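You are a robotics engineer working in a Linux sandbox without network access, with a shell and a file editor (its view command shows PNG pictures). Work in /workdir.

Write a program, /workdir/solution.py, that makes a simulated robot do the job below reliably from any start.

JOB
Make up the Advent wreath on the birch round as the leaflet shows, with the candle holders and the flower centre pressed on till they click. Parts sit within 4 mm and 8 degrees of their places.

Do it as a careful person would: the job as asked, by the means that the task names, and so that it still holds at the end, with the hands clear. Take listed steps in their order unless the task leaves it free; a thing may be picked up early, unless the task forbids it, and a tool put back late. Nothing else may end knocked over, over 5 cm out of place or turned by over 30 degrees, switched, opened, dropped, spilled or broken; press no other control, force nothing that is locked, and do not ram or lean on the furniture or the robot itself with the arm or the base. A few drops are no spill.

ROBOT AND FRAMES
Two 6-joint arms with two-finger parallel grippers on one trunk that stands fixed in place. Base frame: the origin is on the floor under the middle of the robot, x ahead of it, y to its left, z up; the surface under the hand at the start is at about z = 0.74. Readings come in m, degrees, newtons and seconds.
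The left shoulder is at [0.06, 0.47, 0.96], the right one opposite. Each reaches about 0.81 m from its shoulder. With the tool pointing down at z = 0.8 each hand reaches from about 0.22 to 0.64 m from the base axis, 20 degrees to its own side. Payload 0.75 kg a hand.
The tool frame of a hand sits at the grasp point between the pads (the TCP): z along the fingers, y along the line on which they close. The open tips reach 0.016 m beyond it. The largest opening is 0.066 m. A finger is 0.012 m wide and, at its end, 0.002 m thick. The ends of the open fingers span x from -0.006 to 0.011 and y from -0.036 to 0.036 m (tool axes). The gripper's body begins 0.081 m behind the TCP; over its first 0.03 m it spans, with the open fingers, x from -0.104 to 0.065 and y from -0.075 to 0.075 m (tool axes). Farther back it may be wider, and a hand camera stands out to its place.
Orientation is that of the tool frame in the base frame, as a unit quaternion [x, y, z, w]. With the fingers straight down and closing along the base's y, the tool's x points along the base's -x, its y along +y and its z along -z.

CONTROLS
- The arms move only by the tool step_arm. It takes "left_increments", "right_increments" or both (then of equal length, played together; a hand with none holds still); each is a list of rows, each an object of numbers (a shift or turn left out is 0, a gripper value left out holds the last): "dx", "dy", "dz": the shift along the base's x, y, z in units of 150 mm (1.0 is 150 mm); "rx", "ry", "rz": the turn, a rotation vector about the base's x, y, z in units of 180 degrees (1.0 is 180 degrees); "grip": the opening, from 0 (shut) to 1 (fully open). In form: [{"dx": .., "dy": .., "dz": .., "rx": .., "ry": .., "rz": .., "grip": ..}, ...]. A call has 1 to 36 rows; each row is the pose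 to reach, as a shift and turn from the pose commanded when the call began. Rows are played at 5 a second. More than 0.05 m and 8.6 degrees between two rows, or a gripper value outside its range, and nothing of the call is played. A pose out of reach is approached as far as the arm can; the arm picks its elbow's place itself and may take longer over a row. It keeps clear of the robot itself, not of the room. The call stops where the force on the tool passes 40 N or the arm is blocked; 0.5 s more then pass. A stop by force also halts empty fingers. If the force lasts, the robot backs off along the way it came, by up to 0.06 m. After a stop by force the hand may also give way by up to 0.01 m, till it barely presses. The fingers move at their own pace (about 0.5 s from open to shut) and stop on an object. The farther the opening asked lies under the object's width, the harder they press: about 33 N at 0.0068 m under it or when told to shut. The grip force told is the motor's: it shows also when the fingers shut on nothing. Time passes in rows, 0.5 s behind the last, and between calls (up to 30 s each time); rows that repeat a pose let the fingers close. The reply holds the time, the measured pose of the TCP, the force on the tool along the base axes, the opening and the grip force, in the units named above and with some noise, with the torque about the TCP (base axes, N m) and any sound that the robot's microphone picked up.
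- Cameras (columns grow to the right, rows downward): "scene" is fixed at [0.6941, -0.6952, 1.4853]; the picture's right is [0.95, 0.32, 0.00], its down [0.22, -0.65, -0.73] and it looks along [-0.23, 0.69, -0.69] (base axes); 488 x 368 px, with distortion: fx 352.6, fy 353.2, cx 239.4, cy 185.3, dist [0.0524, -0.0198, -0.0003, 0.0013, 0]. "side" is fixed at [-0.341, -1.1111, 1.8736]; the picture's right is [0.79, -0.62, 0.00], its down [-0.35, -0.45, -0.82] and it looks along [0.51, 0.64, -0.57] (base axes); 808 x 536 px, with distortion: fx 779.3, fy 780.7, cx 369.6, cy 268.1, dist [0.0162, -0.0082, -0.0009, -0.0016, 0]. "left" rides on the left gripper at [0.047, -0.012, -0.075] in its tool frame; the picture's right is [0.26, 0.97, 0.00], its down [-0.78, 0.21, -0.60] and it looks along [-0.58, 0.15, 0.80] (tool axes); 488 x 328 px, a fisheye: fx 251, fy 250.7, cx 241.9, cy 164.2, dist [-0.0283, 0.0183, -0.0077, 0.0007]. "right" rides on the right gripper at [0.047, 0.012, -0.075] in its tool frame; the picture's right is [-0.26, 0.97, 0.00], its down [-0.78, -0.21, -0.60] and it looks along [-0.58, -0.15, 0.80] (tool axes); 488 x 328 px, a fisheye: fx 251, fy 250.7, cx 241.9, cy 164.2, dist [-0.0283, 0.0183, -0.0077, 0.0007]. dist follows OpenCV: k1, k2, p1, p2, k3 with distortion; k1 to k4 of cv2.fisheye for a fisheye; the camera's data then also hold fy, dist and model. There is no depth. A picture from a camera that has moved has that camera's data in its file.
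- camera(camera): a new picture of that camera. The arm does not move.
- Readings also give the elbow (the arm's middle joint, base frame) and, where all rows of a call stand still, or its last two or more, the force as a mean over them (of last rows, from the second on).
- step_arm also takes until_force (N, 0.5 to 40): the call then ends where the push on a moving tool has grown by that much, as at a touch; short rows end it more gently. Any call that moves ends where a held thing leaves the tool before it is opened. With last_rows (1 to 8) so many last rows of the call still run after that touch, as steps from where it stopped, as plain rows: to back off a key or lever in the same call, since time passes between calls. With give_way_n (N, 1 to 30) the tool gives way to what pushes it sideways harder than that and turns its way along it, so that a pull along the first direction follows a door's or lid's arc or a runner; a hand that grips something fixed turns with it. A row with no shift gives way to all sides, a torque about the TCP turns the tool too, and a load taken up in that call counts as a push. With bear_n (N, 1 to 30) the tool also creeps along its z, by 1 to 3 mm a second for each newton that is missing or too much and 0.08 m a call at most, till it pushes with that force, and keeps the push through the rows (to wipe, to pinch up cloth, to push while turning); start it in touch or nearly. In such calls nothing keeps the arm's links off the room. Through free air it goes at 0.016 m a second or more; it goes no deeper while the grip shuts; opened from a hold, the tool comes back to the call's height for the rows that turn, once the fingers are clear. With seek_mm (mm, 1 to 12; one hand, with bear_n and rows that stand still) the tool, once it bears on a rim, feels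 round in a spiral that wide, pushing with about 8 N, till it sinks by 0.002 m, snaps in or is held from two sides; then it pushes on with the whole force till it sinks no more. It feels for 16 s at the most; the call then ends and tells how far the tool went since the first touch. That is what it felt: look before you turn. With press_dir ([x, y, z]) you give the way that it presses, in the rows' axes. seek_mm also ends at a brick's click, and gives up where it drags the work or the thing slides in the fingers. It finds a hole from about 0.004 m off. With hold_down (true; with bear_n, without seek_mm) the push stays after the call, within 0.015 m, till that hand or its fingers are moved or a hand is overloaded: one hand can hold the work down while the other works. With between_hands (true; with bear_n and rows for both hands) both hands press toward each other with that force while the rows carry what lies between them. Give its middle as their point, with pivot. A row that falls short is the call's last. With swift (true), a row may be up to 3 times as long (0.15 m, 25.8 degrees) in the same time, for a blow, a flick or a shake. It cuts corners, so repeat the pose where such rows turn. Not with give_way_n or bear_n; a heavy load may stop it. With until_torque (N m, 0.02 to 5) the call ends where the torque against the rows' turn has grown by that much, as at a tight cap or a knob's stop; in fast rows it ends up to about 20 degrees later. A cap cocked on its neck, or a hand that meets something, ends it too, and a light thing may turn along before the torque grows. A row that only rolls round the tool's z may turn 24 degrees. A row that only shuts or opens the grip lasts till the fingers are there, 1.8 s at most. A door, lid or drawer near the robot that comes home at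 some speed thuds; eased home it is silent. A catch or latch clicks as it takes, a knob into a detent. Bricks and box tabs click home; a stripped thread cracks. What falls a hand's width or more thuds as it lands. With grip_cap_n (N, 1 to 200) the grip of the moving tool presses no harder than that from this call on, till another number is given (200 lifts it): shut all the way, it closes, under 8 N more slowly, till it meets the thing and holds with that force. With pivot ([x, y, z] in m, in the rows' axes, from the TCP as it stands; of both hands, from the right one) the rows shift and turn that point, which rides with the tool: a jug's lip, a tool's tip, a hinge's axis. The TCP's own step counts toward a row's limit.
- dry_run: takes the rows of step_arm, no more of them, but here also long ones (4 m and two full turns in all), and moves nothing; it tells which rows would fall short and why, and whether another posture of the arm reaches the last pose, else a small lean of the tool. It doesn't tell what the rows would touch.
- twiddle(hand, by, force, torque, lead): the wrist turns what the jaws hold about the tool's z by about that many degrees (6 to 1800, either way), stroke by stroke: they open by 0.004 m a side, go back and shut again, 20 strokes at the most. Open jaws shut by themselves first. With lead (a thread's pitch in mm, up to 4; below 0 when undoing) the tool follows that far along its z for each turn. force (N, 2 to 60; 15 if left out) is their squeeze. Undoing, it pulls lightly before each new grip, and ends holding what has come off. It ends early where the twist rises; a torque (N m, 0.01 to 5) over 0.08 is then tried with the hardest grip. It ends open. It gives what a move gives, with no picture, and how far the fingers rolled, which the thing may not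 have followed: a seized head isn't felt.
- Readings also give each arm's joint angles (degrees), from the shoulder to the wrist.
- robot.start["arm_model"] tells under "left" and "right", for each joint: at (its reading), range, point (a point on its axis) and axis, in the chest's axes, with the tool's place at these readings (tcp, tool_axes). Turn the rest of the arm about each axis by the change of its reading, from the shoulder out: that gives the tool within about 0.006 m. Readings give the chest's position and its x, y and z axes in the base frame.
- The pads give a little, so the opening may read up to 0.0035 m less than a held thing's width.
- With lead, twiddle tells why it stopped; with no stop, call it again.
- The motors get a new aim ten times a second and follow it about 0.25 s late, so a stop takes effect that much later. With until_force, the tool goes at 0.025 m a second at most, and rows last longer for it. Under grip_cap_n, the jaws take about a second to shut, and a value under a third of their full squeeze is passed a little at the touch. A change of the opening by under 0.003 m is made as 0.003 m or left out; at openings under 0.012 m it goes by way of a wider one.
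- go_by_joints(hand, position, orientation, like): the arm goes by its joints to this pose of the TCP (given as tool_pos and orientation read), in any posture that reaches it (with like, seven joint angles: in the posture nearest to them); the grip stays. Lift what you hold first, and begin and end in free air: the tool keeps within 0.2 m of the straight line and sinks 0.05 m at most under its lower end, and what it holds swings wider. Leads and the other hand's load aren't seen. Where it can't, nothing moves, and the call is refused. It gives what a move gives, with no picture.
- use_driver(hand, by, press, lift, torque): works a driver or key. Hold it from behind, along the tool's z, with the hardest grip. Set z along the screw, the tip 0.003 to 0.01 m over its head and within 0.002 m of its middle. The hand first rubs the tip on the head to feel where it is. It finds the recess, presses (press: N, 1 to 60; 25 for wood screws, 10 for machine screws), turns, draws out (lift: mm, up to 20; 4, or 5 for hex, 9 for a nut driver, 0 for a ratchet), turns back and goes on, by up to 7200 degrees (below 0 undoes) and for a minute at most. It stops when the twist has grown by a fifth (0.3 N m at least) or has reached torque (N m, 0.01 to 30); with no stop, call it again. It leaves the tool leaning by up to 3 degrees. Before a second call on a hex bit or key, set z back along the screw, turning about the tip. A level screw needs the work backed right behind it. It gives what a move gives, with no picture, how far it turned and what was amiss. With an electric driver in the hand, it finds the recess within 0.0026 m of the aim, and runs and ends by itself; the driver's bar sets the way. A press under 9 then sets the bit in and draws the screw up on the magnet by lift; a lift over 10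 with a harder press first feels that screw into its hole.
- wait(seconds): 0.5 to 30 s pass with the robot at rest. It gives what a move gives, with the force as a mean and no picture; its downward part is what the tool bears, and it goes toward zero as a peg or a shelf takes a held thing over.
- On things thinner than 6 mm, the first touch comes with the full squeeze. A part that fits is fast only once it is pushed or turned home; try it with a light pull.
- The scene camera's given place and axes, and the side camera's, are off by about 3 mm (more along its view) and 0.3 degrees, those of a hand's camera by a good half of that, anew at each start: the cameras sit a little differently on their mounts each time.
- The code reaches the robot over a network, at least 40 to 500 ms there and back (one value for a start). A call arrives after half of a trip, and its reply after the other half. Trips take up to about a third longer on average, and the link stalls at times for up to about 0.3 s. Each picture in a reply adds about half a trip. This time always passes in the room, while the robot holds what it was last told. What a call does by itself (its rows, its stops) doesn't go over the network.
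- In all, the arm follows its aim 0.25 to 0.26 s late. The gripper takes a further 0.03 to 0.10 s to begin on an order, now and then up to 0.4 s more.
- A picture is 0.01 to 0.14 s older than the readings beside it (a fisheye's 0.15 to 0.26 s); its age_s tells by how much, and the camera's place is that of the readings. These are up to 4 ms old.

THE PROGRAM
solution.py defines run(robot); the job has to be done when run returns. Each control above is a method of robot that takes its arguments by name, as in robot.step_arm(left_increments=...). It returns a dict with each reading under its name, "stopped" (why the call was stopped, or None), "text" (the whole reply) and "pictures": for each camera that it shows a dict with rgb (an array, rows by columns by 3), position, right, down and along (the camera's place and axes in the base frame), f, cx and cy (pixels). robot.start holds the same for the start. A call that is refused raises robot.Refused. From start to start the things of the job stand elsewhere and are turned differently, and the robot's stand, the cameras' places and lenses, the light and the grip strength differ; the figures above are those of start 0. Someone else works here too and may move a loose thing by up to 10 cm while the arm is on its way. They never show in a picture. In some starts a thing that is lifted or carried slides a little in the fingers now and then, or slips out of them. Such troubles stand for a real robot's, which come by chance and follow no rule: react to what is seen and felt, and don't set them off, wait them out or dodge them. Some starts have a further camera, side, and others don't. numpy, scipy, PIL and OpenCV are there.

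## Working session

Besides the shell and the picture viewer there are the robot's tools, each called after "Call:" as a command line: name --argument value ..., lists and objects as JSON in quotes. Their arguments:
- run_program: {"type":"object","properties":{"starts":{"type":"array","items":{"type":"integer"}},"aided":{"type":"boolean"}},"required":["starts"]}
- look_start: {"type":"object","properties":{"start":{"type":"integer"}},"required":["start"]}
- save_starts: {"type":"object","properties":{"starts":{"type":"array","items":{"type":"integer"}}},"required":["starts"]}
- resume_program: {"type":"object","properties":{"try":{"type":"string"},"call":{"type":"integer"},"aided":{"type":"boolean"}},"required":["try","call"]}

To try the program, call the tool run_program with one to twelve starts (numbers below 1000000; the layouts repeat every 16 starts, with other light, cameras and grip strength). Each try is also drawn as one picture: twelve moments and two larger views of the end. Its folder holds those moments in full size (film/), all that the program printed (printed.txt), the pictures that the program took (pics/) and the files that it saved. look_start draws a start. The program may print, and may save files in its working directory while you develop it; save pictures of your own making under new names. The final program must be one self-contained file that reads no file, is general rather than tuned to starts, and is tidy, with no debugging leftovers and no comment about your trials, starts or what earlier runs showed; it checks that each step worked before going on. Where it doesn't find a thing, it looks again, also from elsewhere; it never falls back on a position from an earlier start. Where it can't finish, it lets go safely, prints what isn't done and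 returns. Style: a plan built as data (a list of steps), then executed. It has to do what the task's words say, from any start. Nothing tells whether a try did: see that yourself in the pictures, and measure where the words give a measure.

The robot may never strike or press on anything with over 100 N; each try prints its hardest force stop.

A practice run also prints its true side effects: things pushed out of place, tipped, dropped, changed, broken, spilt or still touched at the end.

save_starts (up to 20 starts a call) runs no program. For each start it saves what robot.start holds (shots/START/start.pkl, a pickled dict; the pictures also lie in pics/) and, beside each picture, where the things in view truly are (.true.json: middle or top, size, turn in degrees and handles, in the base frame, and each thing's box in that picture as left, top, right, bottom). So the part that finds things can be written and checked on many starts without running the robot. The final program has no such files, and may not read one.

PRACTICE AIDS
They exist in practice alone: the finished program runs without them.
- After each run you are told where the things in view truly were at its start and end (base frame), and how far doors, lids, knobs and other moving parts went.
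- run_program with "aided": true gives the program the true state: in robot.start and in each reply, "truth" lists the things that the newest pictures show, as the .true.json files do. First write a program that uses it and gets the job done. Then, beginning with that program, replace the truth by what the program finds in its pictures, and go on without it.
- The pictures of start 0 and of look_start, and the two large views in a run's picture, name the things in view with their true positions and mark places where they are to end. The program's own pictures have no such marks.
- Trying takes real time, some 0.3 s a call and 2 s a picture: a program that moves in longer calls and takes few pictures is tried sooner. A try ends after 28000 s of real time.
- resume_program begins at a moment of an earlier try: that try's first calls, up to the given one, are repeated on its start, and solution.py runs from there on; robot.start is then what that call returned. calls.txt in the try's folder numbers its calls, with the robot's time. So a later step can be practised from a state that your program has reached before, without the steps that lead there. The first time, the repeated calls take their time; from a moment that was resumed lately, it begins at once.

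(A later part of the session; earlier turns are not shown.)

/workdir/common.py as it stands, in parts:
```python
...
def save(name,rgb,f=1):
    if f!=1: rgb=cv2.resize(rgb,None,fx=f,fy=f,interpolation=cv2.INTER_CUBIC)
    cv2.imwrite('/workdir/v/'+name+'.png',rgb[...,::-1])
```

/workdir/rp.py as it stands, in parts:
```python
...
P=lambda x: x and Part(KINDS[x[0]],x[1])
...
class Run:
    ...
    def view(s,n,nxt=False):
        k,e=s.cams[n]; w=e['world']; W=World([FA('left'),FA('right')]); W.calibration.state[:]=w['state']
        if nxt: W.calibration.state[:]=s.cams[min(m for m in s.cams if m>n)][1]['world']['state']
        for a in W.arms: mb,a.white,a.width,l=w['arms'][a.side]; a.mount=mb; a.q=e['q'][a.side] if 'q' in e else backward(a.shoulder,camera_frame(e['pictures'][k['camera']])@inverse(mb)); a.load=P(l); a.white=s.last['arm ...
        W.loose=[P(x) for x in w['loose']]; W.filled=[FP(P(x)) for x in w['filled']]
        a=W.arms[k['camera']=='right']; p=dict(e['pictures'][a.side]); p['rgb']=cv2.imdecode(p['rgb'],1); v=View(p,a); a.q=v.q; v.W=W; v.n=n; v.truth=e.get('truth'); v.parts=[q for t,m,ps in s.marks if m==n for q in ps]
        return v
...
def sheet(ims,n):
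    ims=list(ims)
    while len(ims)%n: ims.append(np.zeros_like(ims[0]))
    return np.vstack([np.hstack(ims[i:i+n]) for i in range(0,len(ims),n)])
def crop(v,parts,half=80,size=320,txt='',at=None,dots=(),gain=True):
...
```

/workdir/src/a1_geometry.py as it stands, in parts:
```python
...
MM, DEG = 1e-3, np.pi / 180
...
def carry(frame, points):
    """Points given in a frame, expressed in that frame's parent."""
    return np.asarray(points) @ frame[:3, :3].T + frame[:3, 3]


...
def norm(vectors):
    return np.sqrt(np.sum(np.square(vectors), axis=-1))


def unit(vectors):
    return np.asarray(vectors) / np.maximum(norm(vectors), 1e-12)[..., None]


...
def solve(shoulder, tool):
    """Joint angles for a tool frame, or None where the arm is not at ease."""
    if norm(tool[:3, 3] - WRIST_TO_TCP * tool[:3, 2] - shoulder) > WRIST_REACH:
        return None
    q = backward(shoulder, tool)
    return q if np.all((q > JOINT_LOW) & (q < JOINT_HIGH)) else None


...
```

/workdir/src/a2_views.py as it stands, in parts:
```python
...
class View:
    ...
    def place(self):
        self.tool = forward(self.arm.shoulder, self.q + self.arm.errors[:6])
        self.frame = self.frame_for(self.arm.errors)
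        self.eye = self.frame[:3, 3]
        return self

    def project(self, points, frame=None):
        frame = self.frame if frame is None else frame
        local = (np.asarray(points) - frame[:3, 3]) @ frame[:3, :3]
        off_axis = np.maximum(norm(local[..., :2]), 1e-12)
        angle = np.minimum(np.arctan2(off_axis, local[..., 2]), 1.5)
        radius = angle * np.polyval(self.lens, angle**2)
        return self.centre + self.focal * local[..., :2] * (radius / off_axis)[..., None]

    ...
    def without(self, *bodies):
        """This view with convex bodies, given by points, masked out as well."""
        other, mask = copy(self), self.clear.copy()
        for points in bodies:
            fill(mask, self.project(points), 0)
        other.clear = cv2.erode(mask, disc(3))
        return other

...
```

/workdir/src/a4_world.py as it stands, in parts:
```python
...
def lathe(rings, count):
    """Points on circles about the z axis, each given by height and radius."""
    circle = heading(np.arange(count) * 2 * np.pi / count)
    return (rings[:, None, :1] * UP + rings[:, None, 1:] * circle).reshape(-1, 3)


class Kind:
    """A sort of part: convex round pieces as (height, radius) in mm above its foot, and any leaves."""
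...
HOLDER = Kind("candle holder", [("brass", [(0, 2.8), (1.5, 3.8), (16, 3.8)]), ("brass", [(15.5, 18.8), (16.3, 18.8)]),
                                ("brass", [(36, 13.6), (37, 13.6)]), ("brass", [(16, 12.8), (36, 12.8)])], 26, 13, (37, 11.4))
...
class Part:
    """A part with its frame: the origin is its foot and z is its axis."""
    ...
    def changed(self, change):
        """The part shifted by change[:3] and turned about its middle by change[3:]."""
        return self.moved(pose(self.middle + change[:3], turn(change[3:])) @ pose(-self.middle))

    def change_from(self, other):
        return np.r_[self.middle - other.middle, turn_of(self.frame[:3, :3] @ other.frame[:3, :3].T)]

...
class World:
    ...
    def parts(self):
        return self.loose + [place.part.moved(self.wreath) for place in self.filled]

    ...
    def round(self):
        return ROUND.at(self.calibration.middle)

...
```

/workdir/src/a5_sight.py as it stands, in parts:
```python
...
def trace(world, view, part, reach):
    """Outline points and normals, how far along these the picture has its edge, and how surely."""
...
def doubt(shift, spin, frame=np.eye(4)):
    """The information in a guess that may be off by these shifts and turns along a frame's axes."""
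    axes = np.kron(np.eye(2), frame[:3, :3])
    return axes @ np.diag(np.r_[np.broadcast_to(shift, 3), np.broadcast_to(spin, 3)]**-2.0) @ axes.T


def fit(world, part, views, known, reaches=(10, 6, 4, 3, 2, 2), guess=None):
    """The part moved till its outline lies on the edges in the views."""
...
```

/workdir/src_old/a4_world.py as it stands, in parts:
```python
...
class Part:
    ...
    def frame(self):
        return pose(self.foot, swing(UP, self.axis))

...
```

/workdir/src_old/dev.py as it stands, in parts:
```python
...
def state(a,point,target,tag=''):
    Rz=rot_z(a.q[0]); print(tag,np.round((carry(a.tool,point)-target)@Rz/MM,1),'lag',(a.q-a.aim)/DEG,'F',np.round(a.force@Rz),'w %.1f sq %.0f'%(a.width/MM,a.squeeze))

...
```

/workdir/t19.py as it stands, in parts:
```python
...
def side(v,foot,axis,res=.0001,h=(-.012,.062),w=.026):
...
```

```bash
cd /workdir; cat src/z_plan.py src/dev.py src/e8.py; cat dl2.py ed.py st.py rp.py lib.py
```

```text
# -------------------------------------------------------------------- plan

# Lean of the hand, its turn aside, the distance, and how low in the picture the round lies.
CALIBRATION_LOOKS = {"left": [(35, 0, 0.3, 17), (35, -60, 0.3, 17), (5, -30, 0.3, 32), (20, 0, 0.25, 17), (5, 30, 0.3, 32),
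                              (20, 60, 0.26, 17), (35, 60, 0.3, 17)],
                     "right": [(35, 0, 0.3, 17), (35, -30, 0.3, 17), (20, -30, 0.3, 17), (20, -30, 0.3, 32), (20, 30, 0.3, 32),
                               (35, 30, 0.3, 17)]}
# Spots on the table, from the middle of the mat, and the side to look from.
SURVEY = [(-0.12, -0.22, -30), (-0.10, -0.36, 0), (0.08, -0.38, -35), (0.02, -0.30, 10), (0.14, -0.20, -10), (0.0, -0.19, 40),
          (-0.18, 0.12, 0), (-0.05, 0.19, -30), (0.13, 0.18, 10), (0.04, 0.26, 40), (0.14, 0.34, -25), (0.14, 0.50, -10),
          (0.11, 0.56, -40), (0.03, 0.40, -30), (-0.03, 0.32, 35), (-0.13, 0.40, 0), (-0.15, 0.28, 40), (-0.22, 0.32, -20)]
STOCK = {GREEN: 1, RED: 1, CANDLE: 4, BAUBLE: 4, CONE: 4, HOLDER: 4, CENTRE: 1}


def glimpse_round(picture):
    """The rough middle of the round in a fixed camera's picture: a bright disc on the duller mat."""
    grid = lattice(range(200, 900, 5), range(-500, 500, 5), [ROUND_TOP / MM]).reshape(200, -1, 3)
    local = carry(inverse(camera_frame(picture)), grid)
    pixels = np.array([picture["cx"], picture["cy"]]) + picture["f"] * local[..., :2] / local[..., 2:]
    red = np.maximum(sample(np.float32(picture["rgb"][..., 0]), pixels), np.percentile(picture["rgb"][..., 0], 30))
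    radius = norm(np.mgrid[-32:33, -32:33].T) * 0.005
    inner, outer = radius < 0.125, (radius > 0.135) & (radius < 0.16)
    response = cv2.filter2D(red, -1, inner / inner.sum() - outer / outer.sum())
    return grid.reshape(-1, 3)[np.argmax(response)]


def calibrate(world):
    """Learn the errors of both arms, and the place of the round and of the mat, from the holes."""
    calibration, sightings, spots = world.calibration, [], []
    for arm in world.arms:
        arm.jump(arm.joints_for(arm.home))
    middle = glimpse_round(arm.robot.camera(camera="scene")["pictures"]["scene"])
    debug('glimpse', middle / MM)
    for arm in world.arms:
        for lean, aside, distance, below in CALIBRATION_LOOKS[arm.side]:
            tool = looking(arm, middle, bearing(middle - arm.shoulder) + aside * DEG, lean * DEG, distance, below * DEG)
            tool = raised(arm, tool, 0)
            if solve(arm.shoulder, tool) is not None:
                arm.glide(arm.joints_for(tool), rest=1)
                view = arm.look()
                found = find_round(view)
                if found:
                    spots.append(found[0])
                    sightings.append((view, *found[1:]))
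        arm.glide(arm.joints_for(arm.home))
        if sum(view.arm is arm for view, _, _ in sightings) < 3:
            raise Trouble(f"the {arm.side} camera doesn't find the round")
    calibration.spot[:] = np.median(spots, axis=0)
    if not calibration.learn(sightings):
        raise Trouble("the views of the round don't agree")
    calibration.mat[:] = calibration.spot
    for arm in world.arms:
        ring = carry(world.mat, lathe(np.array([[MAT_TOP, 0.15]]), 36))[None]
        shades = np.vstack([sample(view.smooth, view.place().project(ring))[0] for view, _, _ in sightings if view.arm is arm])
        arm.white = np.log(np.median(shades[(shades[:, 1] > 70) & (shades[:, 2] > 0.82 * shades[:, 1])], axis=0) + 6)
    debug('calibrated', [len(s[2]) for s in sightings], calibration.miss, calibration.spot / [MM, MM, DEG])


def survey(world):
    """Look over the table and note the parts."""
    views = []
    for x, y, aside in SURVEY:
        spot = carry(world.mat, [x, y, 0.775])
        views.append(look_at(world, nearest_arm(world, spot), spot, aside * DEG, 58 * DEG, 0.28))
    views = [view for view in views if view]
    world.calibration.learn([world.calibration.sighting(view, range(12, 24), 3 * MM) for view in views])
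    take_stock(world, [view.place() for view in views], STOCK)
    debug('stock', *world.loose)


def draw_near(world):
    middle = world.calibration.middle
    draw_round(world, np.array([carry(world.mat, [-0.08, 0, 0])[0], np.clip(0.07, middle[1] - 0.028, middle[1] + 0.028)]))


def mount(world, *places):
    """Fill these places in turn, each with a part that can be brought there."""
    kind = places[0].kind
    for _ in range(len(places) + 3):
        free = [place for place in places if place not in world.filled]
        parts = sorted((part for part in world.loose if part.kind is kind), key=lambda part: round(part.tilt / 0.4))
        if not free or not parts:
            break
        try:
            moves = {part: direct_moves(world, part, free) for part in parts}
            options = [(k, moves[part][place][0], part) for part in parts for k, place in enumerate(free) if place in moves[part]]
            part = inspect(world, min(options, key=lambda option: option[:2])[2] if options else parts[0])
            moves = direct_moves(world, part, free)
            for place in free:
                if place in moves:
                    debug('MOVE', kind.name, place.hole, moves[place][1].arm.side, moves[place][1].lean / DEG, moves[place][0], place=place)
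                    pick_up(world, part, moves[place][1])
                    set_in(world, moves[place][1].arm, place)
                    break
        except Trouble as trouble:
            debug('TROUBLE', trouble)
            for arm in world.arms:
                if arm.load:
                    arm.line(shifted(arm.tool, 0.02 * UP))
                    travel(world, arm, pose([0.3, 0.1 * np.sign(arm.shoulder[1]), 0.82], attitude(bearing(np.array([0.3, 0, 0]) - arm.shoulder), 0.5)))
                    let_go(arm, MAX_OPENING)


PLAN = [("calibrate the arms", calibrate),
        ("find the parts", survey),
        ("draw the round within reach", draw_near),
        ("green whorl on the stem", mount, Place(GREEN, None, ROUND_TOP, STEM_TOP)),
        ("red whorl on the stem", mount, Place(RED, None, ROUND_TOP + 0.012, STEM_TOP, spin=-90 * DEG)),
        ("flower centre pressed on", mount, Place(CENTRE, None, ROUND_TOP + 0.024, STEM_TOP, clicks=True)),
        ("candle holders pressed in", mount, *(Place(HOLDER, hole, HOLDER_FOOT, ROUND_TOP, clicks=True) for hole in (9, 0, 6, 3))),
        ("pine cones in", mount, *(Place(CONE, hole, ROUND_TOP - HOLE_DEPTH, ROUND_TOP) for hole in (10, 7, 1, 4))),
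        ("baubles in", mount, *(Place(BAUBLE, hole, ROUND_TOP - HOLE_DEPTH, ROUND_TOP) for hole in (8, 11, 2, 5))),
        ("candles in", mount, *(Place(CANDLE, hole, HOLDER_FOOT + 0.018, HOLDER_FOOT + 0.037) for hole in (0, 9, 3, 6)))]


def run(robot):
    world = World([Arm(robot, "left"), Arm(robot, "right")])
    for name, action, *details in PLAN:
        action(world, *details)
    for arm in world.arms:
        park(world, arm)


import pickle, time, traceback
np.set_printoptions(precision=1, suppress=True, linewidth=220)
REC = None
class Rec:
    """dev recorder"""
    def __init__(s, robot):
        s._r=robot; s.start=robot.start; s.Refused=robot.Refused; s.log=[]; s.n=0; s.t=0; s.world=None; s.f=open('debug.txt','w')
    def __getattr__(s, name):
        f=getattr(s._r,name)
        def g(**kw):
            o=f(**kw); s.n+=1; s.t=o.get('time',s.t)
            e={k:v for k,v in o.items()}; e['n']=s.n
            if name=='camera':
                e['pictures']={c:{**p,'rgb':cv2.imencode('.jpg',p['rgb'],[1,97,cv2.IMWRITE_JPEG_SAMPLING_FACTOR,cv2.IMWRITE_JPEG_SAMPLING_FACTOR_444])[1]} for c,p in o['pictures'].items()}
                w=s.world; e['q']={a.side:a.q for a in w.arms}; e['world']=dict(state=w.calibration.state.copy(),loose=[(p.kind.name,p.frame) for p in w.loose],filled=[(p.kind.name,p.part.frame) for p in w.filled],
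                    arms={a.side:(a.mount,a.white,a.width,a.load and (a.load.kind.name,a.load.frame)) for a in w.arms})
            s.log.append((name,kw,e))
            ex=[l for l in o['text'].split('\n') if not l.startswith(('left_','right_','chest','time','taken','truth')) and 'joints allow' not in l and 'stops so far' not in l]
            if ex or o['stopped']: debug('   #',o['stopped'],[l[:260] for l in ex])
            return o
        return g
def show(x):
    if isinstance(x,Part): return '<%s foot %s tilt %.0f az %.0f>'%(x.kind.name,x.foot/MM,x.tilt/DEG,bearing(x.axis if not x.kind.leaves else x.frame[:3,0])/DEG)
    if isinstance(x,(float,np.floating)): return '%.2f'%x
    if isinstance(x,tuple): return '('+' '.join(map(show,x))+')'
    return str(x)
def debug(*a,**k):
    if REC is None: print(*map(show,a)); return
    line='%d|%.0f '%(REC.n,REC.t)+' '.join(map(show,a)); REC.f.write(line+'\n'); REC.f.flush()
    REC.log.append(('mark',a[0],dict(n=REC.n,state=REC.world.calibration.state.copy(),parts=[(x.kind.name,x.frame) for x in a if isinstance(x,Part)])))
    if a[0] in('TROUBLE',): print(line)
_World=World
class World(_World):
    def __init__(s,arms):
        super().__init__(arms)
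        if REC: REC.world=s
_run=run
def run(robot):
    global REC
    REC=Rec(robot); t0=time.process_time()
    try: (globals().get('main') or _run)(REC)
    except Exception: debug('TROUBLE',traceback.format_exc())
    finally: pickle.dump(REC.log,open('log.pkl','wb')); print('cpu %.0f s, filled %d'%(time.process_time()-t0,len(REC.world.filled)))
PLAN=PLAN[:4]+[PLAN[5],(*PLAN[6][:2],*PLAN[6][2:5]),(*PLAN[7][:2],*PLAN[7][2:4]),(*PLAN[8][:2],*PLAN[8][2:4])]
import sys,glob,re
d=glob.glob(f'/workdir/runs/*{sys.argv[1]}')[-1]; a,b=map(int,sys.argv[2].split('-')) if len(sys.argv)>2 else (0,99999); keep=sys.argv[3].split(',') if len(sys.argv)>3 else ['MOVE','TROUBLE','placed','clicked','in hand','#','press']
out=''
for l in open(d+'/debug.txt'):
    m=re.match(r'(\d+)\|(\d+) (.*)',l)
    if not m or not a<=int(m[1])<=b: continue
    t=m[3].strip()
    if not any(t.startswith(s) for s in keep): continue
    t=re.sub(r'\[\s+','[',re.sub(r'\s+',' ',t)); t=re.sub(r'<[a-z ]+ foot ','<',t).replace(' ]',']').replace('np.float32','')
    if t.startswith('in hand'):
        k=re.match(r'in hand \[.*?\] (\S+) <.*tilt (\d+).*off (.*)',t); out+=' %s:%s t%s'%(m[1],k[3],k[2])
    elif t.startswith(('peck','hover','lower')): out+=' '+t[0]+re.search(r'\[.*?\]',t)[0]
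    else: out+='\n'+m[1]+' '+t[:150]
print(out)
def sub(f,a,b,c=1):
    f='/workdir/'+f; s=open(f).read(); assert a in s,(f,a); open(f,'w').write(s.replace(a,b,c))
def cut(f,a,b,new=''):
    f='/workdir/'+f; s=open(f).read(); i=s.index(a); j=s.index(b,i+1) if b else len(s); open(f,'w').write(s[:i]+new+s[j:])
from rp import *
R=Run(sys.argv[1]); ims=[]; ns=list(map(int,sys.argv[2].split(','))); h=int(sys.argv[3]) if len(sys.argv)>3 else 40
for n in ns:
    side=R.view(n,True); p=R.view(n).parts[0]; own=[m for m in (n-1,n+1,n-2) if m in R.cams][0]
    vs=[R.view(own),R.view(n)]; st=R.cams[min(m for m in R.cams if m>n)][1]['world']['state']
    for k,(nm,a,e) in enumerate(R.L):
        if nm=='mark' and a=='in hand' and e['n']==n and 'state' in e: st=e['state']
    vs.sort(key=lambda v:v.arm.load is None)
    for v,hh in zip(vs,(h,h*.6)):
        v.W.calibration.state[:]=st; v.place()
        ims.append(crop(v,[p],hh,300,at=p.foot+p.axis*.004,dots=list(v.W.calibration.holes()[:12])+[np.r_[v.W.calibration.spot[:2],STEM_TOP]]))
save('a',sheet(ims[::2]+ims[1::2],len(ns)))
"""replay of dev runs"""
import glob,pickle,sys
for f in sorted(glob.glob('/workdir/src/a*.py'))+['/workdir/src/z_plan.py']: exec(open(f).read())
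from common import save
np.set_printoptions(precision=1,suppress=True,linewidth=220)
def show(x):
    if isinstance(x,Part): return '<%s foot %s tilt %.0f az %.0f>'%(x.kind.name,x.foot/MM,x.tilt/DEG,bearing(x.axis)/DEG)
    return '%.2f'%x if isinstance(x,(float,np.floating)) else str(x)
def debug(*a,**k): print(*map(show,a))
KINDS={k.name:k for k in (GREEN,RED,HOLDER,CONE,BAUBLE,CANDLE,CENTRE)}
P=lambda x: x and Part(KINDS[x[0]],x[1])
class FA(Arm):
    def __init__(s,side): s.side=side; s.shoulder=np.array([.06,.47 if side=='left' else -.47,.96]); s.home=pose([0.36,0.5*np.sign(s.shoulder[1]),1.0],attitude(0,10*DEG))
class FP:
    def __init__(s,p): s.part=p; s.kind=p.kind; s.hole=None if norm(p.foot[:2])<.01 else int(round((bearing(p.foot)/DEG-45)/30))%12
class Run:
    def __init__(s,d):
        s.d=glob.glob(f'/workdir/runs/*{d}')[-1] if '_' in d else d; s.L=pickle.load(open(s.d+'/log.pkl','rb'))
        s.cams={e['n']:(k,e) for n,k,e in s.L if n=='camera' and k['camera']!='scene'}; s.calls={e['n']:(n,k,e) for n,k,e in s.L if n!='mark'}
        s.marks=[(k,e['n'],[P(x) for x in e['parts']]) for n,k,e in s.L if n=='mark']
        s.last=list(s.cams.values())[-1][1]['world']
    def view(s,n,nxt=False):
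        k,e=s.cams[n]; w=e['world']; W=World([FA('left'),FA('right')]); W.calibration.state[:]=w['state']
        if nxt: W.calibration.state[:]=s.cams[min(m for m in s.cams if m>n)][1]['world']['state']
        for a in W.arms: mb,a.white,a.width,l=w['arms'][a.side]; a.mount=mb; a.q=e['q'][a.side] if 'q' in e else backward(a.shoulder,camera_frame(e['pictures'][k['camera']])@inverse(mb)); a.load=P(l); a.white=s.last['arms'][a.side][1]
        W.loose=[P(x) for x in w['loose']]; W.filled=[FP(P(x)) for x in w['filled']]
        a=W.arms[k['camera']=='right']; p=dict(e['pictures'][a.side]); p['rgb']=cv2.imdecode(p['rgb'],1); v=View(p,a); a.q=v.q; v.W=W; v.n=n; v.truth=e.get('truth'); v.parts=[q for t,m,ps in s.marks if m==n for q in ps]
        return v
    def views(s,a,b): return [s.view(n) for n in s.cams if a<=n<=b]
def sheet(ims,n):
    ims=list(ims)
    while len(ims)%n: ims.append(np.zeros_like(ims[0]))
    return np.vstack([np.hstack(ims[i:i+n]) for i in range(0,len(ims),n)])
def crop(v,parts,half=80,size=320,txt='',at=None,dots=(),gain=True):
    c=v.project(parts[0].middle if at is None else at); f=size/(2*half)
    im=cv2.warpAffine(v.rgb,np.array([[-f,0,size/2+f*c[0]],[0,-f,size/2+f*c[1]]]),(size,size),flags=cv2.INTER_CUBIC)
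    if gain: im=(255*(im/255)**.7).astype(np.uint8)
    for p,col in zip(parts,((0,255,0),(0,255,255),(255,255,255))):
        for _,Q,_ in outline(v,p,3):
            for u in (c-v.project(Q))*f+size/2: cv2.circle(im,tuple(np.round(u*8).astype(int).tolist()),5,col,-1,cv2.LINE_AA,3)
    for d in dots:
        u=(c-v.project(d))*f+size/2; cv2.drawMarker(im,tuple(np.round(u).astype(int).tolist()),(0,80,255),cv2.MARKER_CROSS,9,1)
    cv2.putText(im,txt or str(v.n),(2,14),0,.5,(255,255,0),1); return im
def strip(run,ns,half=80,size=320,cols=5,name='strip'):
    R=Run(run); ims=[]
    for n in (ns if isinstance(ns,list) else [n for n in R.cams if ns[0]<=n<=ns[1]]):
        v=R.view(n); ps=v.parts or ([v.arm.load.moved(v.tool)] if v.arm.load else []); W=R.view(n,n<max(R.cams)).W
        ims.append(crop(v,ps,half,size,at=None if ps else carry(v.tool,[0,0,.04]),dots=list(W.calibration.holes()[:12])+[np.r_[W.calibration.spot[:2],STEM_TOP]]))
    save(name,sheet(ims,cols))
if __name__=='__main__':
    a=sys.argv; ns=tuple(map(int,a[2].split('-'))) if '-' in a[2] else list(map(int,a[2].split(',')))
    strip(a[1],ns,*map(int,a[3:]))
import glob,pickle
for f in sorted(glob.glob('/workdir/src/a*.py')): exec(open(f).read())
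from common import save
np.set_printoptions(precision=2,suppress=True,linewidth=220)
def getlog(d):
    L=pickle.load(open(f'/workdir/runs/{d}/log.pkl','rb'))
    for n,k,e in L:
        if n=='camera':
            for p in e['pictures'].values(): p['rgb']=cv2.imdecode(p['rgb'],1)
    return L
def sheet(ims,n):
    ims=list(ims)
    while len(ims)%n: ims.append(np.zeros_like(ims[0]))
    return np.vstack([np.hstack(ims[i:i+n]) for i in range(0,len(ims),n)])
class FakeArm:
    def __init__(s,side,mount,errors):
        s.side=side;s.shoulder=np.array([.06,.47 if side=='left' else -.47,.96]);s.mount=mount;s.errors=errors;s.width=.066
def replay(d,calfrom=None):
    """-> log, arms, list of (index, view, last reply, last mark)"""
    L=getlog(d); C=[e for n,k,e in (getlog(calfrom) if calfrom else L) if n=='mark' and k=='cal'][0]
    arms={h:FakeArm(h,C['mounts'][i],C['state'][12*i:12*i+12]) for i,h in enumerate(('left','right'))}
    V=[];last=None;mk=None
    for i,(n,k,e) in enumerate(L):
        if n=='mark': mk=(k,e)
        elif n=='camera':
            h=k['camera']
            if h in arms:
                if last: arms[h].width=last[h+'_width']
                v=View(e['pictures'][h],arms[h]); v.i=i; v.last=last; v.mark=mk; v.truth=e.get('truth'); V.append(v)
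        else: last=e
    return L,arms,V,C
def toolof(arm,r):
    q=backward(arm.shoulder,pose(r[arm.side+'_tool_pos'],Rotation.from_quat(r[arm.side+'_orientation']).as_matrix()))
    return forward(arm.shoulder,q+arm.errors[:6])
def draw(im,uv,f=1,col=(0,255,0),closed=False):
    cv2.polylines(im,[np.round(((np.asarray(uv)+.5)*f-.5)*8).astype(np.int32)],closed,col,1,cv2.LINE_AA,3)
def big(v,f=2): return cv2.resize(v.rgb,None,fx=f,fy=f,interpolation=cv2.INTER_CUBIC)
E7={0:'008',2:'008',**{k:'009' for k in (1,3,4,5,6,7,8)},**{k:'010' for k in range(9,16)}}
def e7(s): return replay(f'{E7[s]}_start{s}')
YC={s:(.03 if s in (2,6,12,13,14) else .08) for s in range(16)}
def e7p(s):
    """e7 views with the calibration pinned to truth"""
    L,arms,V,C=e7(s); st=pickle.load(open('/workdir/e7cal.pkl','rb'))[s]
    arms['left'].errors=st[:12]; arms['right'].errors=st[12:24]
    for v in V: v.place()
    return L,arms,V
def orthov(v,z,x0,x1,y0,y1,res):
    X,Y=np.meshgrid(np.arange(x1,x0,-res),np.arange(y1,y0,-res),indexing='ij')
    uv=v.project(np.stack([X,Y,np.full(X.shape,z)],-1)).astype(np.float32)
    return cv2.remap(v.rgb,uv[...,0],uv[...,1],cv2.INTER_LINEAR)
def whiteof(V,arms,yc):
    for h,a in arms.items():
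        c=[]
        for v in V:
            if v.arm.side==h and v.mark is None:
                uv=v.project(np.array([.56,yc,.748])+.15*heading(np.arange(0,360,10)*DEG)).round().astype(int)
                ok=(uv[:,0]>40)&(uv[:,0]<450)&(uv[:,1]>0)&(uv[:,1]<328); x=np.log(v.rgb[uv[ok,1],uv[ok,0]]+6.); c.append(x[(x[:,1]>4.4)&(x[:,2]-x[:,1]>-.2)])
        a.white=np.median(np.vstack(c),0).astype(np.float32)
def e7w(s):
    L,arms,V=e7p(s); whiteof(V,arms,YC[s]); return L,arms,V
KINDS={k.name:k for k in (GREEN,RED,HOLDER,CONE,BAUBLE,CANDLE)}
def still(v,t): return any(u['name']==t['name'] and norm(np.array(u['centre'])-t['centre'])<.003 for u in v.truth)
def pairs(V):
    S=[v for v in V if v.mark and v.mark[0]=='close']
    return [(a.mark[1]['t'],[a,b]) for a,b in zip(S[::2],S[1::2]) if still(a,a.mark[1]['t']) and still(b,a.mark[1]['t'])]
def crop(v,parts,half=60,size=240,txt='',at=None):
    c=v.project(parts[0].middle if at is None else at); f=size/(2*half)
    im=cv2.warpAffine(v.rgb,np.array([[-f,0,size/2+f*c[0]],[0,-f,size/2+f*c[1]]]),(size,size),flags=cv2.INTER_CUBIC)
    for p,col in zip(parts,((0,255,0),(0,255,255),(255,255,255))):
        for _,P,_ in outline(v,p,1.5):
            for u in (c-v.project(P))*f+size/2: cv2.circle(im,tuple(np.round(u*8).astype(int).tolist()),4,col,-1,cv2.LINE_AA,3)
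    cv2.putText(im,txt,(2,12),0,.45,(0,0,255),1); return im
class FakeCal(Calibration):
    def __init__(s,st): s.state=st; s.spot=st[24:27]
def e7W(s):
    L,arms,V=e7w(s); st=pickle.load(open('/workdir/e7cal.pkl','rb'))[s]; W=World(FakeCal(st)); W.G=W.station@pose([-.56,-YC[s],0]); return W,V
def upright(W,t):
    k=KINDS[t['name']]; c=np.array(t['centre']); foot=c-UP*t['size'][2]/2
    foot[2]=min((.74,.748,.752,.766),key=lambda z:abs(z-foot[2]))
    if k is RED: foot=foot-.00257*heading(t['yaw']*DEG)
    return Part(k,W.G@pose(foot,rot_z(t['yaw']*DEG)))
def e7real(s):
    """e7 views, calibrated as the real program would"""
    L,arms,V,C=e7(s); cal=Calibration([arms['left'],arms['right']]); S=[];spots=[]
    for v in V:
        v.place()
        if v.mark is None:
            f=find_round(v)
            if f is not None: S.append((v,f[1],f[2])); spots.append(f[0])
    cal.spot[:]=np.median(spots,0); cal.learn(S); cal.mat[:]=cal.spot; m0=cal.miss
    for v in V: v.place()
    S=[cal.sighting(v,range(12,24),.003) for v in V if v.mark is None or v.mark[0]=='survey']
    before=cal.state.copy(); cal.learn(S)
    for v in V: v.place()
    whiteof(V,arms,YC[s]); W=World(cal); W.G=W.mat@pose([-.56,-YC[s],0]); W.info=(m0,cal.miss,sum(len(x[2]) for x in S),(cal.mat-cal.spot)/[MM,MM,DEG],(cal.spot-before[24:27])/[MM,MM,DEG])
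    return W,V
def real(s):
    L,arms,V,C=e7(s); st,wh=pickle.load(open(f'/tmp/real{s}.pkl','rb')); cal=Calibration([arms['left'],arms['right']]); cal.state[:]=st
    for h in arms: arms[h].white=wh[h]
    for v in V: v.place()
    W=World(cal); W.G=W.mat@pose([-.56,-YC[s],0]); W.T=[e for n,k,e in L if n=='mark' and k=='truth'][0]['T']
    return W,V
```

```bash
cd /workdir; ls runs | tail -12; python dl2.py 013_start14 400-1000 MOVE,TROUBLE,placed,clicked,in\ hand,#,press,lower | cut -c1-900
```

```text
010_start11
010_start12
010_start13
010_start14
010_start15
010_start9
011_start0
011_start14
012_start13
012_start14
013_start13
013_start14
 412:[-0.4 0.1 0.2] t1 450:[-0.2 0.7 2.2] t1 466:[1.7 -0.2 -0.2] t2 482:[-1.9 1.3 -1.2] t2 514:[3. -1.3 0.4] t1 566:[0.4 -0.2 0.5] t1 582:[-1.3 0.5 -0.2] t2 620:[1.5 -0.8 2.9] t0
621 TROUBLE the candle holder won't go in
630 MOVE candle holder 9 left 35.00 4.98 641:[-5.2 1.4 7.1] t9 644:[-2.8 1.3 3.6] t1 658:[-1.6 1.3 -1.1] t1 672:[-1.2 0.6 -0.3] t1 688:[-0.9 0.3 -0.4] t1 709:[1.1 -0.8 2.2] t1 733:[-0.6 -0.1 2.2] t1 783:[-1.3 -1.1 4.] t0 812:[-0.9 0.7 -0.4] t1 828:[-1.2 0.8 -0.9] t1
829 TROUBLE the candle holder won't go in
838 MOVE candle holder 9 left 35.00 7.79 851:[-5.9 1.9 7.] t15 856:[-0.6 2.2 4.3] t3 859:[-3.2 3.3 3.6] t2 901:[-1. 0.1 6.9] t3 917:[-1. 2.5 -1.4] t3 l[-2. 1.2 2.1] l[-1.9 0.9 1.8] l[-1.7 0.8 1.6] 922:[-0.7 2.4 -2.7] t4
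923 press 4 [-0.3 0.4 -0.6] [4.7 -5.3 9.4] [0.7 -0.6 -0.8] [-0. -0.2 -0.9 -0.8 -0.4 0.4] 925:[-0.7 3.2 -3.1] t5
926 press 8 [-0.9 1.2 -1.4] [8.4 -7. 13.6] [1.3 -1. -1.3] [-0.1 -1. -1.1 -1.3 -0.8 0.4] 928:[-1.1 4.3 -3.1] t7
929 press 12 [-1.4 2.4 -1.8] [4.9 -6.2 16.7] [2.1 -1.5 -1.9] [-0.1 -1.8 -1.5 -1.3 -0.9 0.] 931:[-0.8 2.7 -4.2] t6
932 press 16 [-2.4 3.4 -2.4] [12.9 -12.8 21.2] [2.8 -2.2 -2.7] [-0.1 -2.6 -1.6 -2. -1.3 0.8] 934:[-0.2 1.2 -4.7] t8
935 press 20 [-2.8 4.6 -2.8] [9.2 -10.8 25.8] [3.6 -2.5 -3.2] [-0.2 -3.4 -2. -1.8 -1.4 0.1] 937:[0.1 1. -4.7] t11
938 press 25 [-3.2 5. -2.8] [11.3 -12.1 31.5] [4.3 -3. -3.8] [-0.3 -4.3 -2.5 -2.6 -1.9 0.1] 940:[0.1 1.1 -4.6] t11
941 # stopped in row 4 (left hand): the force on the tool passed its limit at 44 N (the readings are from after the stop); the commanded pose is now the m
942 clicked False
946 placed [-3. 0.3 11.1 -2.4 -7.3 0.2] [(0.81), (0.63)] <[558.6 -16.7 768.8] tilt 8 az 162>
959 MOVE pine cone pick 10 left 40.00 2.24 976:[1.7 -2.7 27.9] t4 979:[2.7 1.2 15.8] t2 998:[0.9 1.8 -0.1] t3
```

View /workdir/start0/pics/000_side.png

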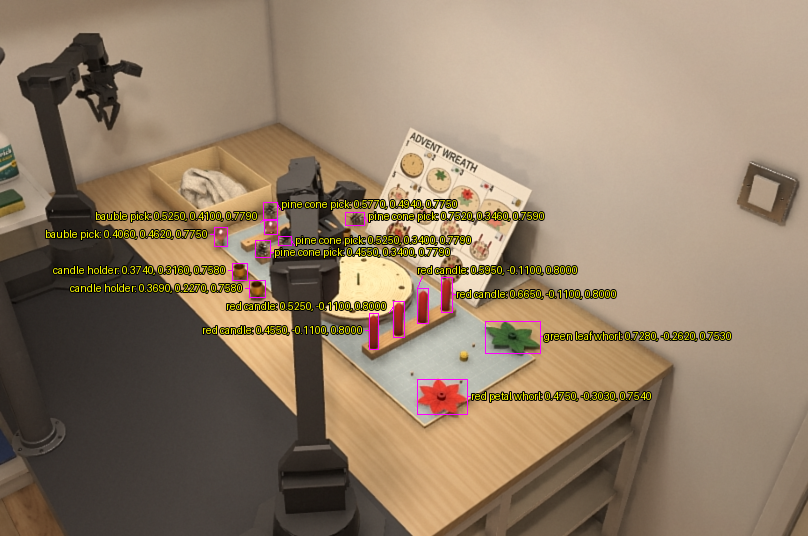

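```bash
cd /workdir; cat > t56.py <<'E'
from rp import *
R=Run('013_start14'); ims=[]
for n in (641,644,851,901):
    v=R.view(n,True); p=R.view(n).parts[0]
    own=[m for m in (n-1,n+1,n-2,n-3,n+2) if m in R.cams]
    print(n,v.arm.side,norm(v.eye-p.middle),np.arcsin(unit(v.eye-p.middle)[2])/DEG,own)
    ims.append(crop(v,[],50,420,at=p.foot+p.axis*.016)); ims.append(crop(v,[p],50,420,at=p.foot+p.axis*.016))
save('a',sheet(ims[::2]+ims[1::2],4))
e=R.cams[641][1]
print({t['name']:t['size'] for t in e['truth']})
E
python t56.py
```

```text
641 left 0.10085776636245049 29.63650497299067 [640, 643]
644 right 0.1844698586004789 21.601537367160343 [643, 641]
851 left 0.10093668437558828 28.82898405187733 [850]
901 right 0.17985865975449472 20.502855768872568 [900]
{'red candle': [0.021, 0.021, 0.097], 'pine cone pick': [0.039, 0.037, 0.054], 'bauble pick': [0.034, 0.034, 0.055], 'green leaf whorl': [0.128, 0.111, 0.012], 'red petal whorl': [0.099, 0.102, 0.012], 'candle holder': [0.038, 0.038, 0.037]}
```

View /workdir/v/a.png

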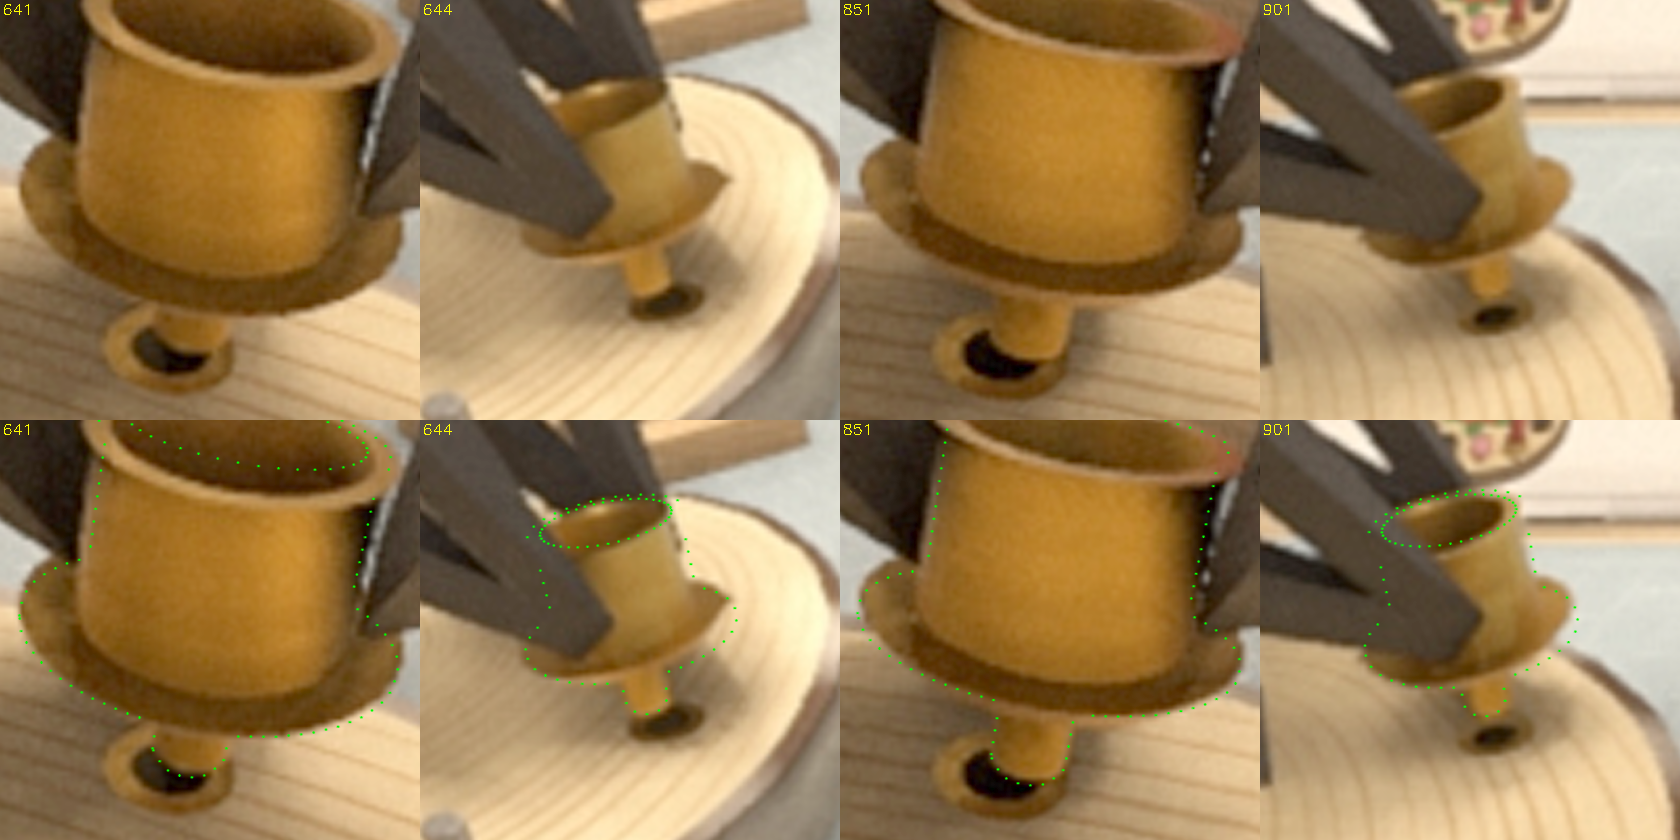

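```bash
cd /workdir; cat > shape.py <<'E'
from rp import *
def sdist(poly,pts):
    e=np.roll(poly,-1,0)-poly; n=unit(e[:,::-1]*[1,-1])
    if (n[0]@(poly[0]-poly.mean(0)))<0: n=-n
    return (pts@n.T-np.sum(poly*n,1)).max(1)
def polys(v,p):
    out=[]
    for c,pts in p.kind.pieces:
        px=v.project(carry(p.frame,pts)); out.append(px[cv2.convexHull(np.float32(px),returnPoints=False)[:,0]])
    if p.kind.bore is not None:
        px=v.project(carry(p.frame,lathe(p.kind.bore[None],36))); out.append(px[cv2.convexHull(np.float32(px),returnPoints=False)[:,0]])
    return out
def bundle(make,x0,sig,data,rounds=(4,3,2,2,2)):
    """data: list of [view, frame]; each view has its own pose"""
    x=np.array(x0,float); x0=x.copy(); sig=np.array(sig,float); F0=[f.copy() for v,f in data]
    for reach in rounds:
        k=make(x); H=np.diag(sig**-2.); g=-(x-x0)/sig**2; tot=[]
        ks=[make(x+.05*d) for d in np.eye(len(x))]
        for d,f0 in zip(data,F0):
            v=d[0]; known=doubt(1.5*MM,3*DEG)
            p=fit(v.W,Part(k,d[1]),[v],known,(reach,reach),Part(k,f0)); d[1]=p.frame
            T=trace(v.W,v,p,reach); on=v.project(T[:,:3]); px=on+T[:,3:5]*T[:,5:6]; w=T[:,6]
            own=np.argmin([np.abs(sdist(q,on)) for q in polys(v,p)],0)
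            res=lambda p: np.array([sdist(q,px) for q in polys(v,p)])[own,np.arange(len(px))]
            r=res(p); w=w/(1+(r/.7)**2)/.6**2/3
            A=np.stack([(res(Part(kk,p.frame))-r)/.05 for kk in ks],1); B=np.stack([(res(p.changed(dd*1e-5))-r)/1e-5 for dd in np.eye(6)],1)
            BB=np.linalg.inv(B.T*w@B+known); AB=A.T*w@B
            H+=A.T*w@A-AB@BB@AB.T; g-=A.T*w@r-AB@BB@(B.T*w@r+known@p.change_from(Part(k,f0))); tot.append(np.sum(T[:,6]*np.minimum(np.abs(r),1))/T[:,6].sum())
        x=x+np.linalg.solve(H,g); print(x.round(2).tolist(),'res %.3f'%np.mean(tot))
    print('sd',np.sqrt(np.diag(np.linalg.inv(H))).round(2).tolist()); return x
def held(run,kind,minz=None):
    R=Run(run); out=[]
    for nm,a,e in R.L:
        if nm=='mark' and a=='in hand' and e['parts'][0][0]==kind.name:
            n=e['n']; p=P(e['parts'][0]); ms=[m for m in (n,n-1) if m in R.cams]
            if minz and p.foot[2]<minz: continue
            vs=[R.view(m) for m in ms]
            for v in vs:
                if 'state' in e: v.W.calibration.state[:]=e['state']
                v.place()
            own=[v for v in vs if v.arm.load]
            if not own: continue
            for v in vs: out.append([v if v.arm.load else v.without(*own[0].fingers),p.frame.copy()])
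    return out
E
cat > t57.py <<'E'
from shape import *
D=held('013_start14',HOLDER,.7735)+held('012_start14',HOLDER,.7735)+held('013_start13',HOLDER,.7735)+held('012_start13',HOLDER,.7735)
print(len(D),[ (d[0].n,d[0].arm.side[0]) for d in D])
def make(x):
    foot,rp,hf,tf,rc,rl,hl,rb,hb=x
    return Kind("candle holder", [("brass", [(foot, rp), (16, rp)]), ("brass", [(14.5,12),(hf, 19), (hf+tf, 19)]),
                                ("brass", [(37-hl, rl), (37, rl)]), ("brass", [(16, rc), (36, rc)])], 26, 13, (hb, rb))
x=bundle(make,[1,3.8,16,.8,12.8,13.6,1,11.4,37],[2,.5,2,.2,1,1,.3,1,.3],D,(5,4,3,2,2,2))
k=make(x); S=D[::max(1,len(D)//8)][:8]
save('a',sheet([crop(v,[Part(k,f)],70 if v.arm.load else 40,400,at=carry(f,[0,0,.02])) for v,f in S],4))
E
time python t57.py
```

```text
112 [(388, 'l'), (387, 'r'), (391, 'r'), (390, 'l'), (450, 'r'), (449, 'l'), (566, 'r'), (565, 'l'), (620, 'r'), (619, 'l'), (641, 'l'), (640, 'r'), (644, 'r'), (643, 'l'), (709, 'r'), (708, 'l'), (733, 'r'), (732, 'l'), (783, 'r'), (782, 'l'), (851, 'l'), (850, 'r'), (856, 'l'), (855, 'r'), (859, 'r'), (858, 'l'), (901, 'r'), (900, 'l'), (183, 'l'), (182, 'r'), (186, 'r'), (185, 'l'), (193, 'r'), (192, 'l'), (205, 'r'), (204, 'l'), (214, 'r'), (213, 'l'), (220, 'l'), (219, 'r'), (226, 'r'), (225, 'l'), (245, 'r'), (244, 'l'), (251, 'r'), (250, 'l'), (266, 'r'), (265, 'l'), (276, 'r'), (275, 'l'), (292, 'r'), (291, 'l'), (302, 'r'), (301, 'l'), (326, 'l'), (325, 'r'), (329, 'r'), (328, 'l'), (338, 'r'), (337, 'l'), (347, 'r'), (346, 'l'), (356, 'r'), (355, 'l'), (366, 'r'), (365, 'l'), (374, 'r'), (373, 'l'), (390, 'r'), (389, 'l'), (398, 'r'), (397, 'l'), (411, 'r'), (410, 'l'), (420, 'r'), (419, 'l'), (431, 'r'), (430, 'l'), (440, 'r'), (439, 'l'), (203, 'l'), (202, 'r'), (206, 'r'), (205,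 'l'), (262, 'r'), (261, 'l'), (200, 'l'), (199, 'r'), (203, 'r'), (202, 'l'), (216, 'r'), (215, 'l'), (224, 'r'), (223, 'l'), (233, 'r'), (232, 'l'), (248, 'r'), (247, 'l'), (258, 'r'), (257, 'l'), (281, 'r'), (280, 'l'), (289, 'r'), (288, 'l'), (306, 'r'), (305, 'l'), (320, 'r'), (319, 'l'), (329, 'r'), (328, 'l'), (362, 'l'), (361, 'r')]
[0.68, 3.92, 17.06, 0.35, 12.38, 12.76, 1.0, 12.04, 36.95] res 0.573
[0.38, 3.98, 17.3, 0.18, 12.25, 12.19, 1.0, 12.17, 36.85] res 0.461
[0.14, 4.0, 17.28, 0.18, 12.18, 11.93, 1.0, 12.2, 36.81] res 0.405
[0.06, 4.01, 17.29, 0.18, 12.15, 11.86, 1.0, 12.21, 36.81] res 0.390
[0.02, 4.01, 17.29, 0.18, 12.12, 11.85, 1.0, 12.21, 36.82] res 0.391
[0.01, 4.02, 17.29, 0.18, 12.12, 11.85, 1.01, 12.21, 36.83] res 0.391
sd [0.08, 0.03, 0.07, 0.08, 0.09, 0.11, 0.29, 0.05, 0.05]
real	0m21.059s
user	0m19.513s
sys	0m1.344s
```

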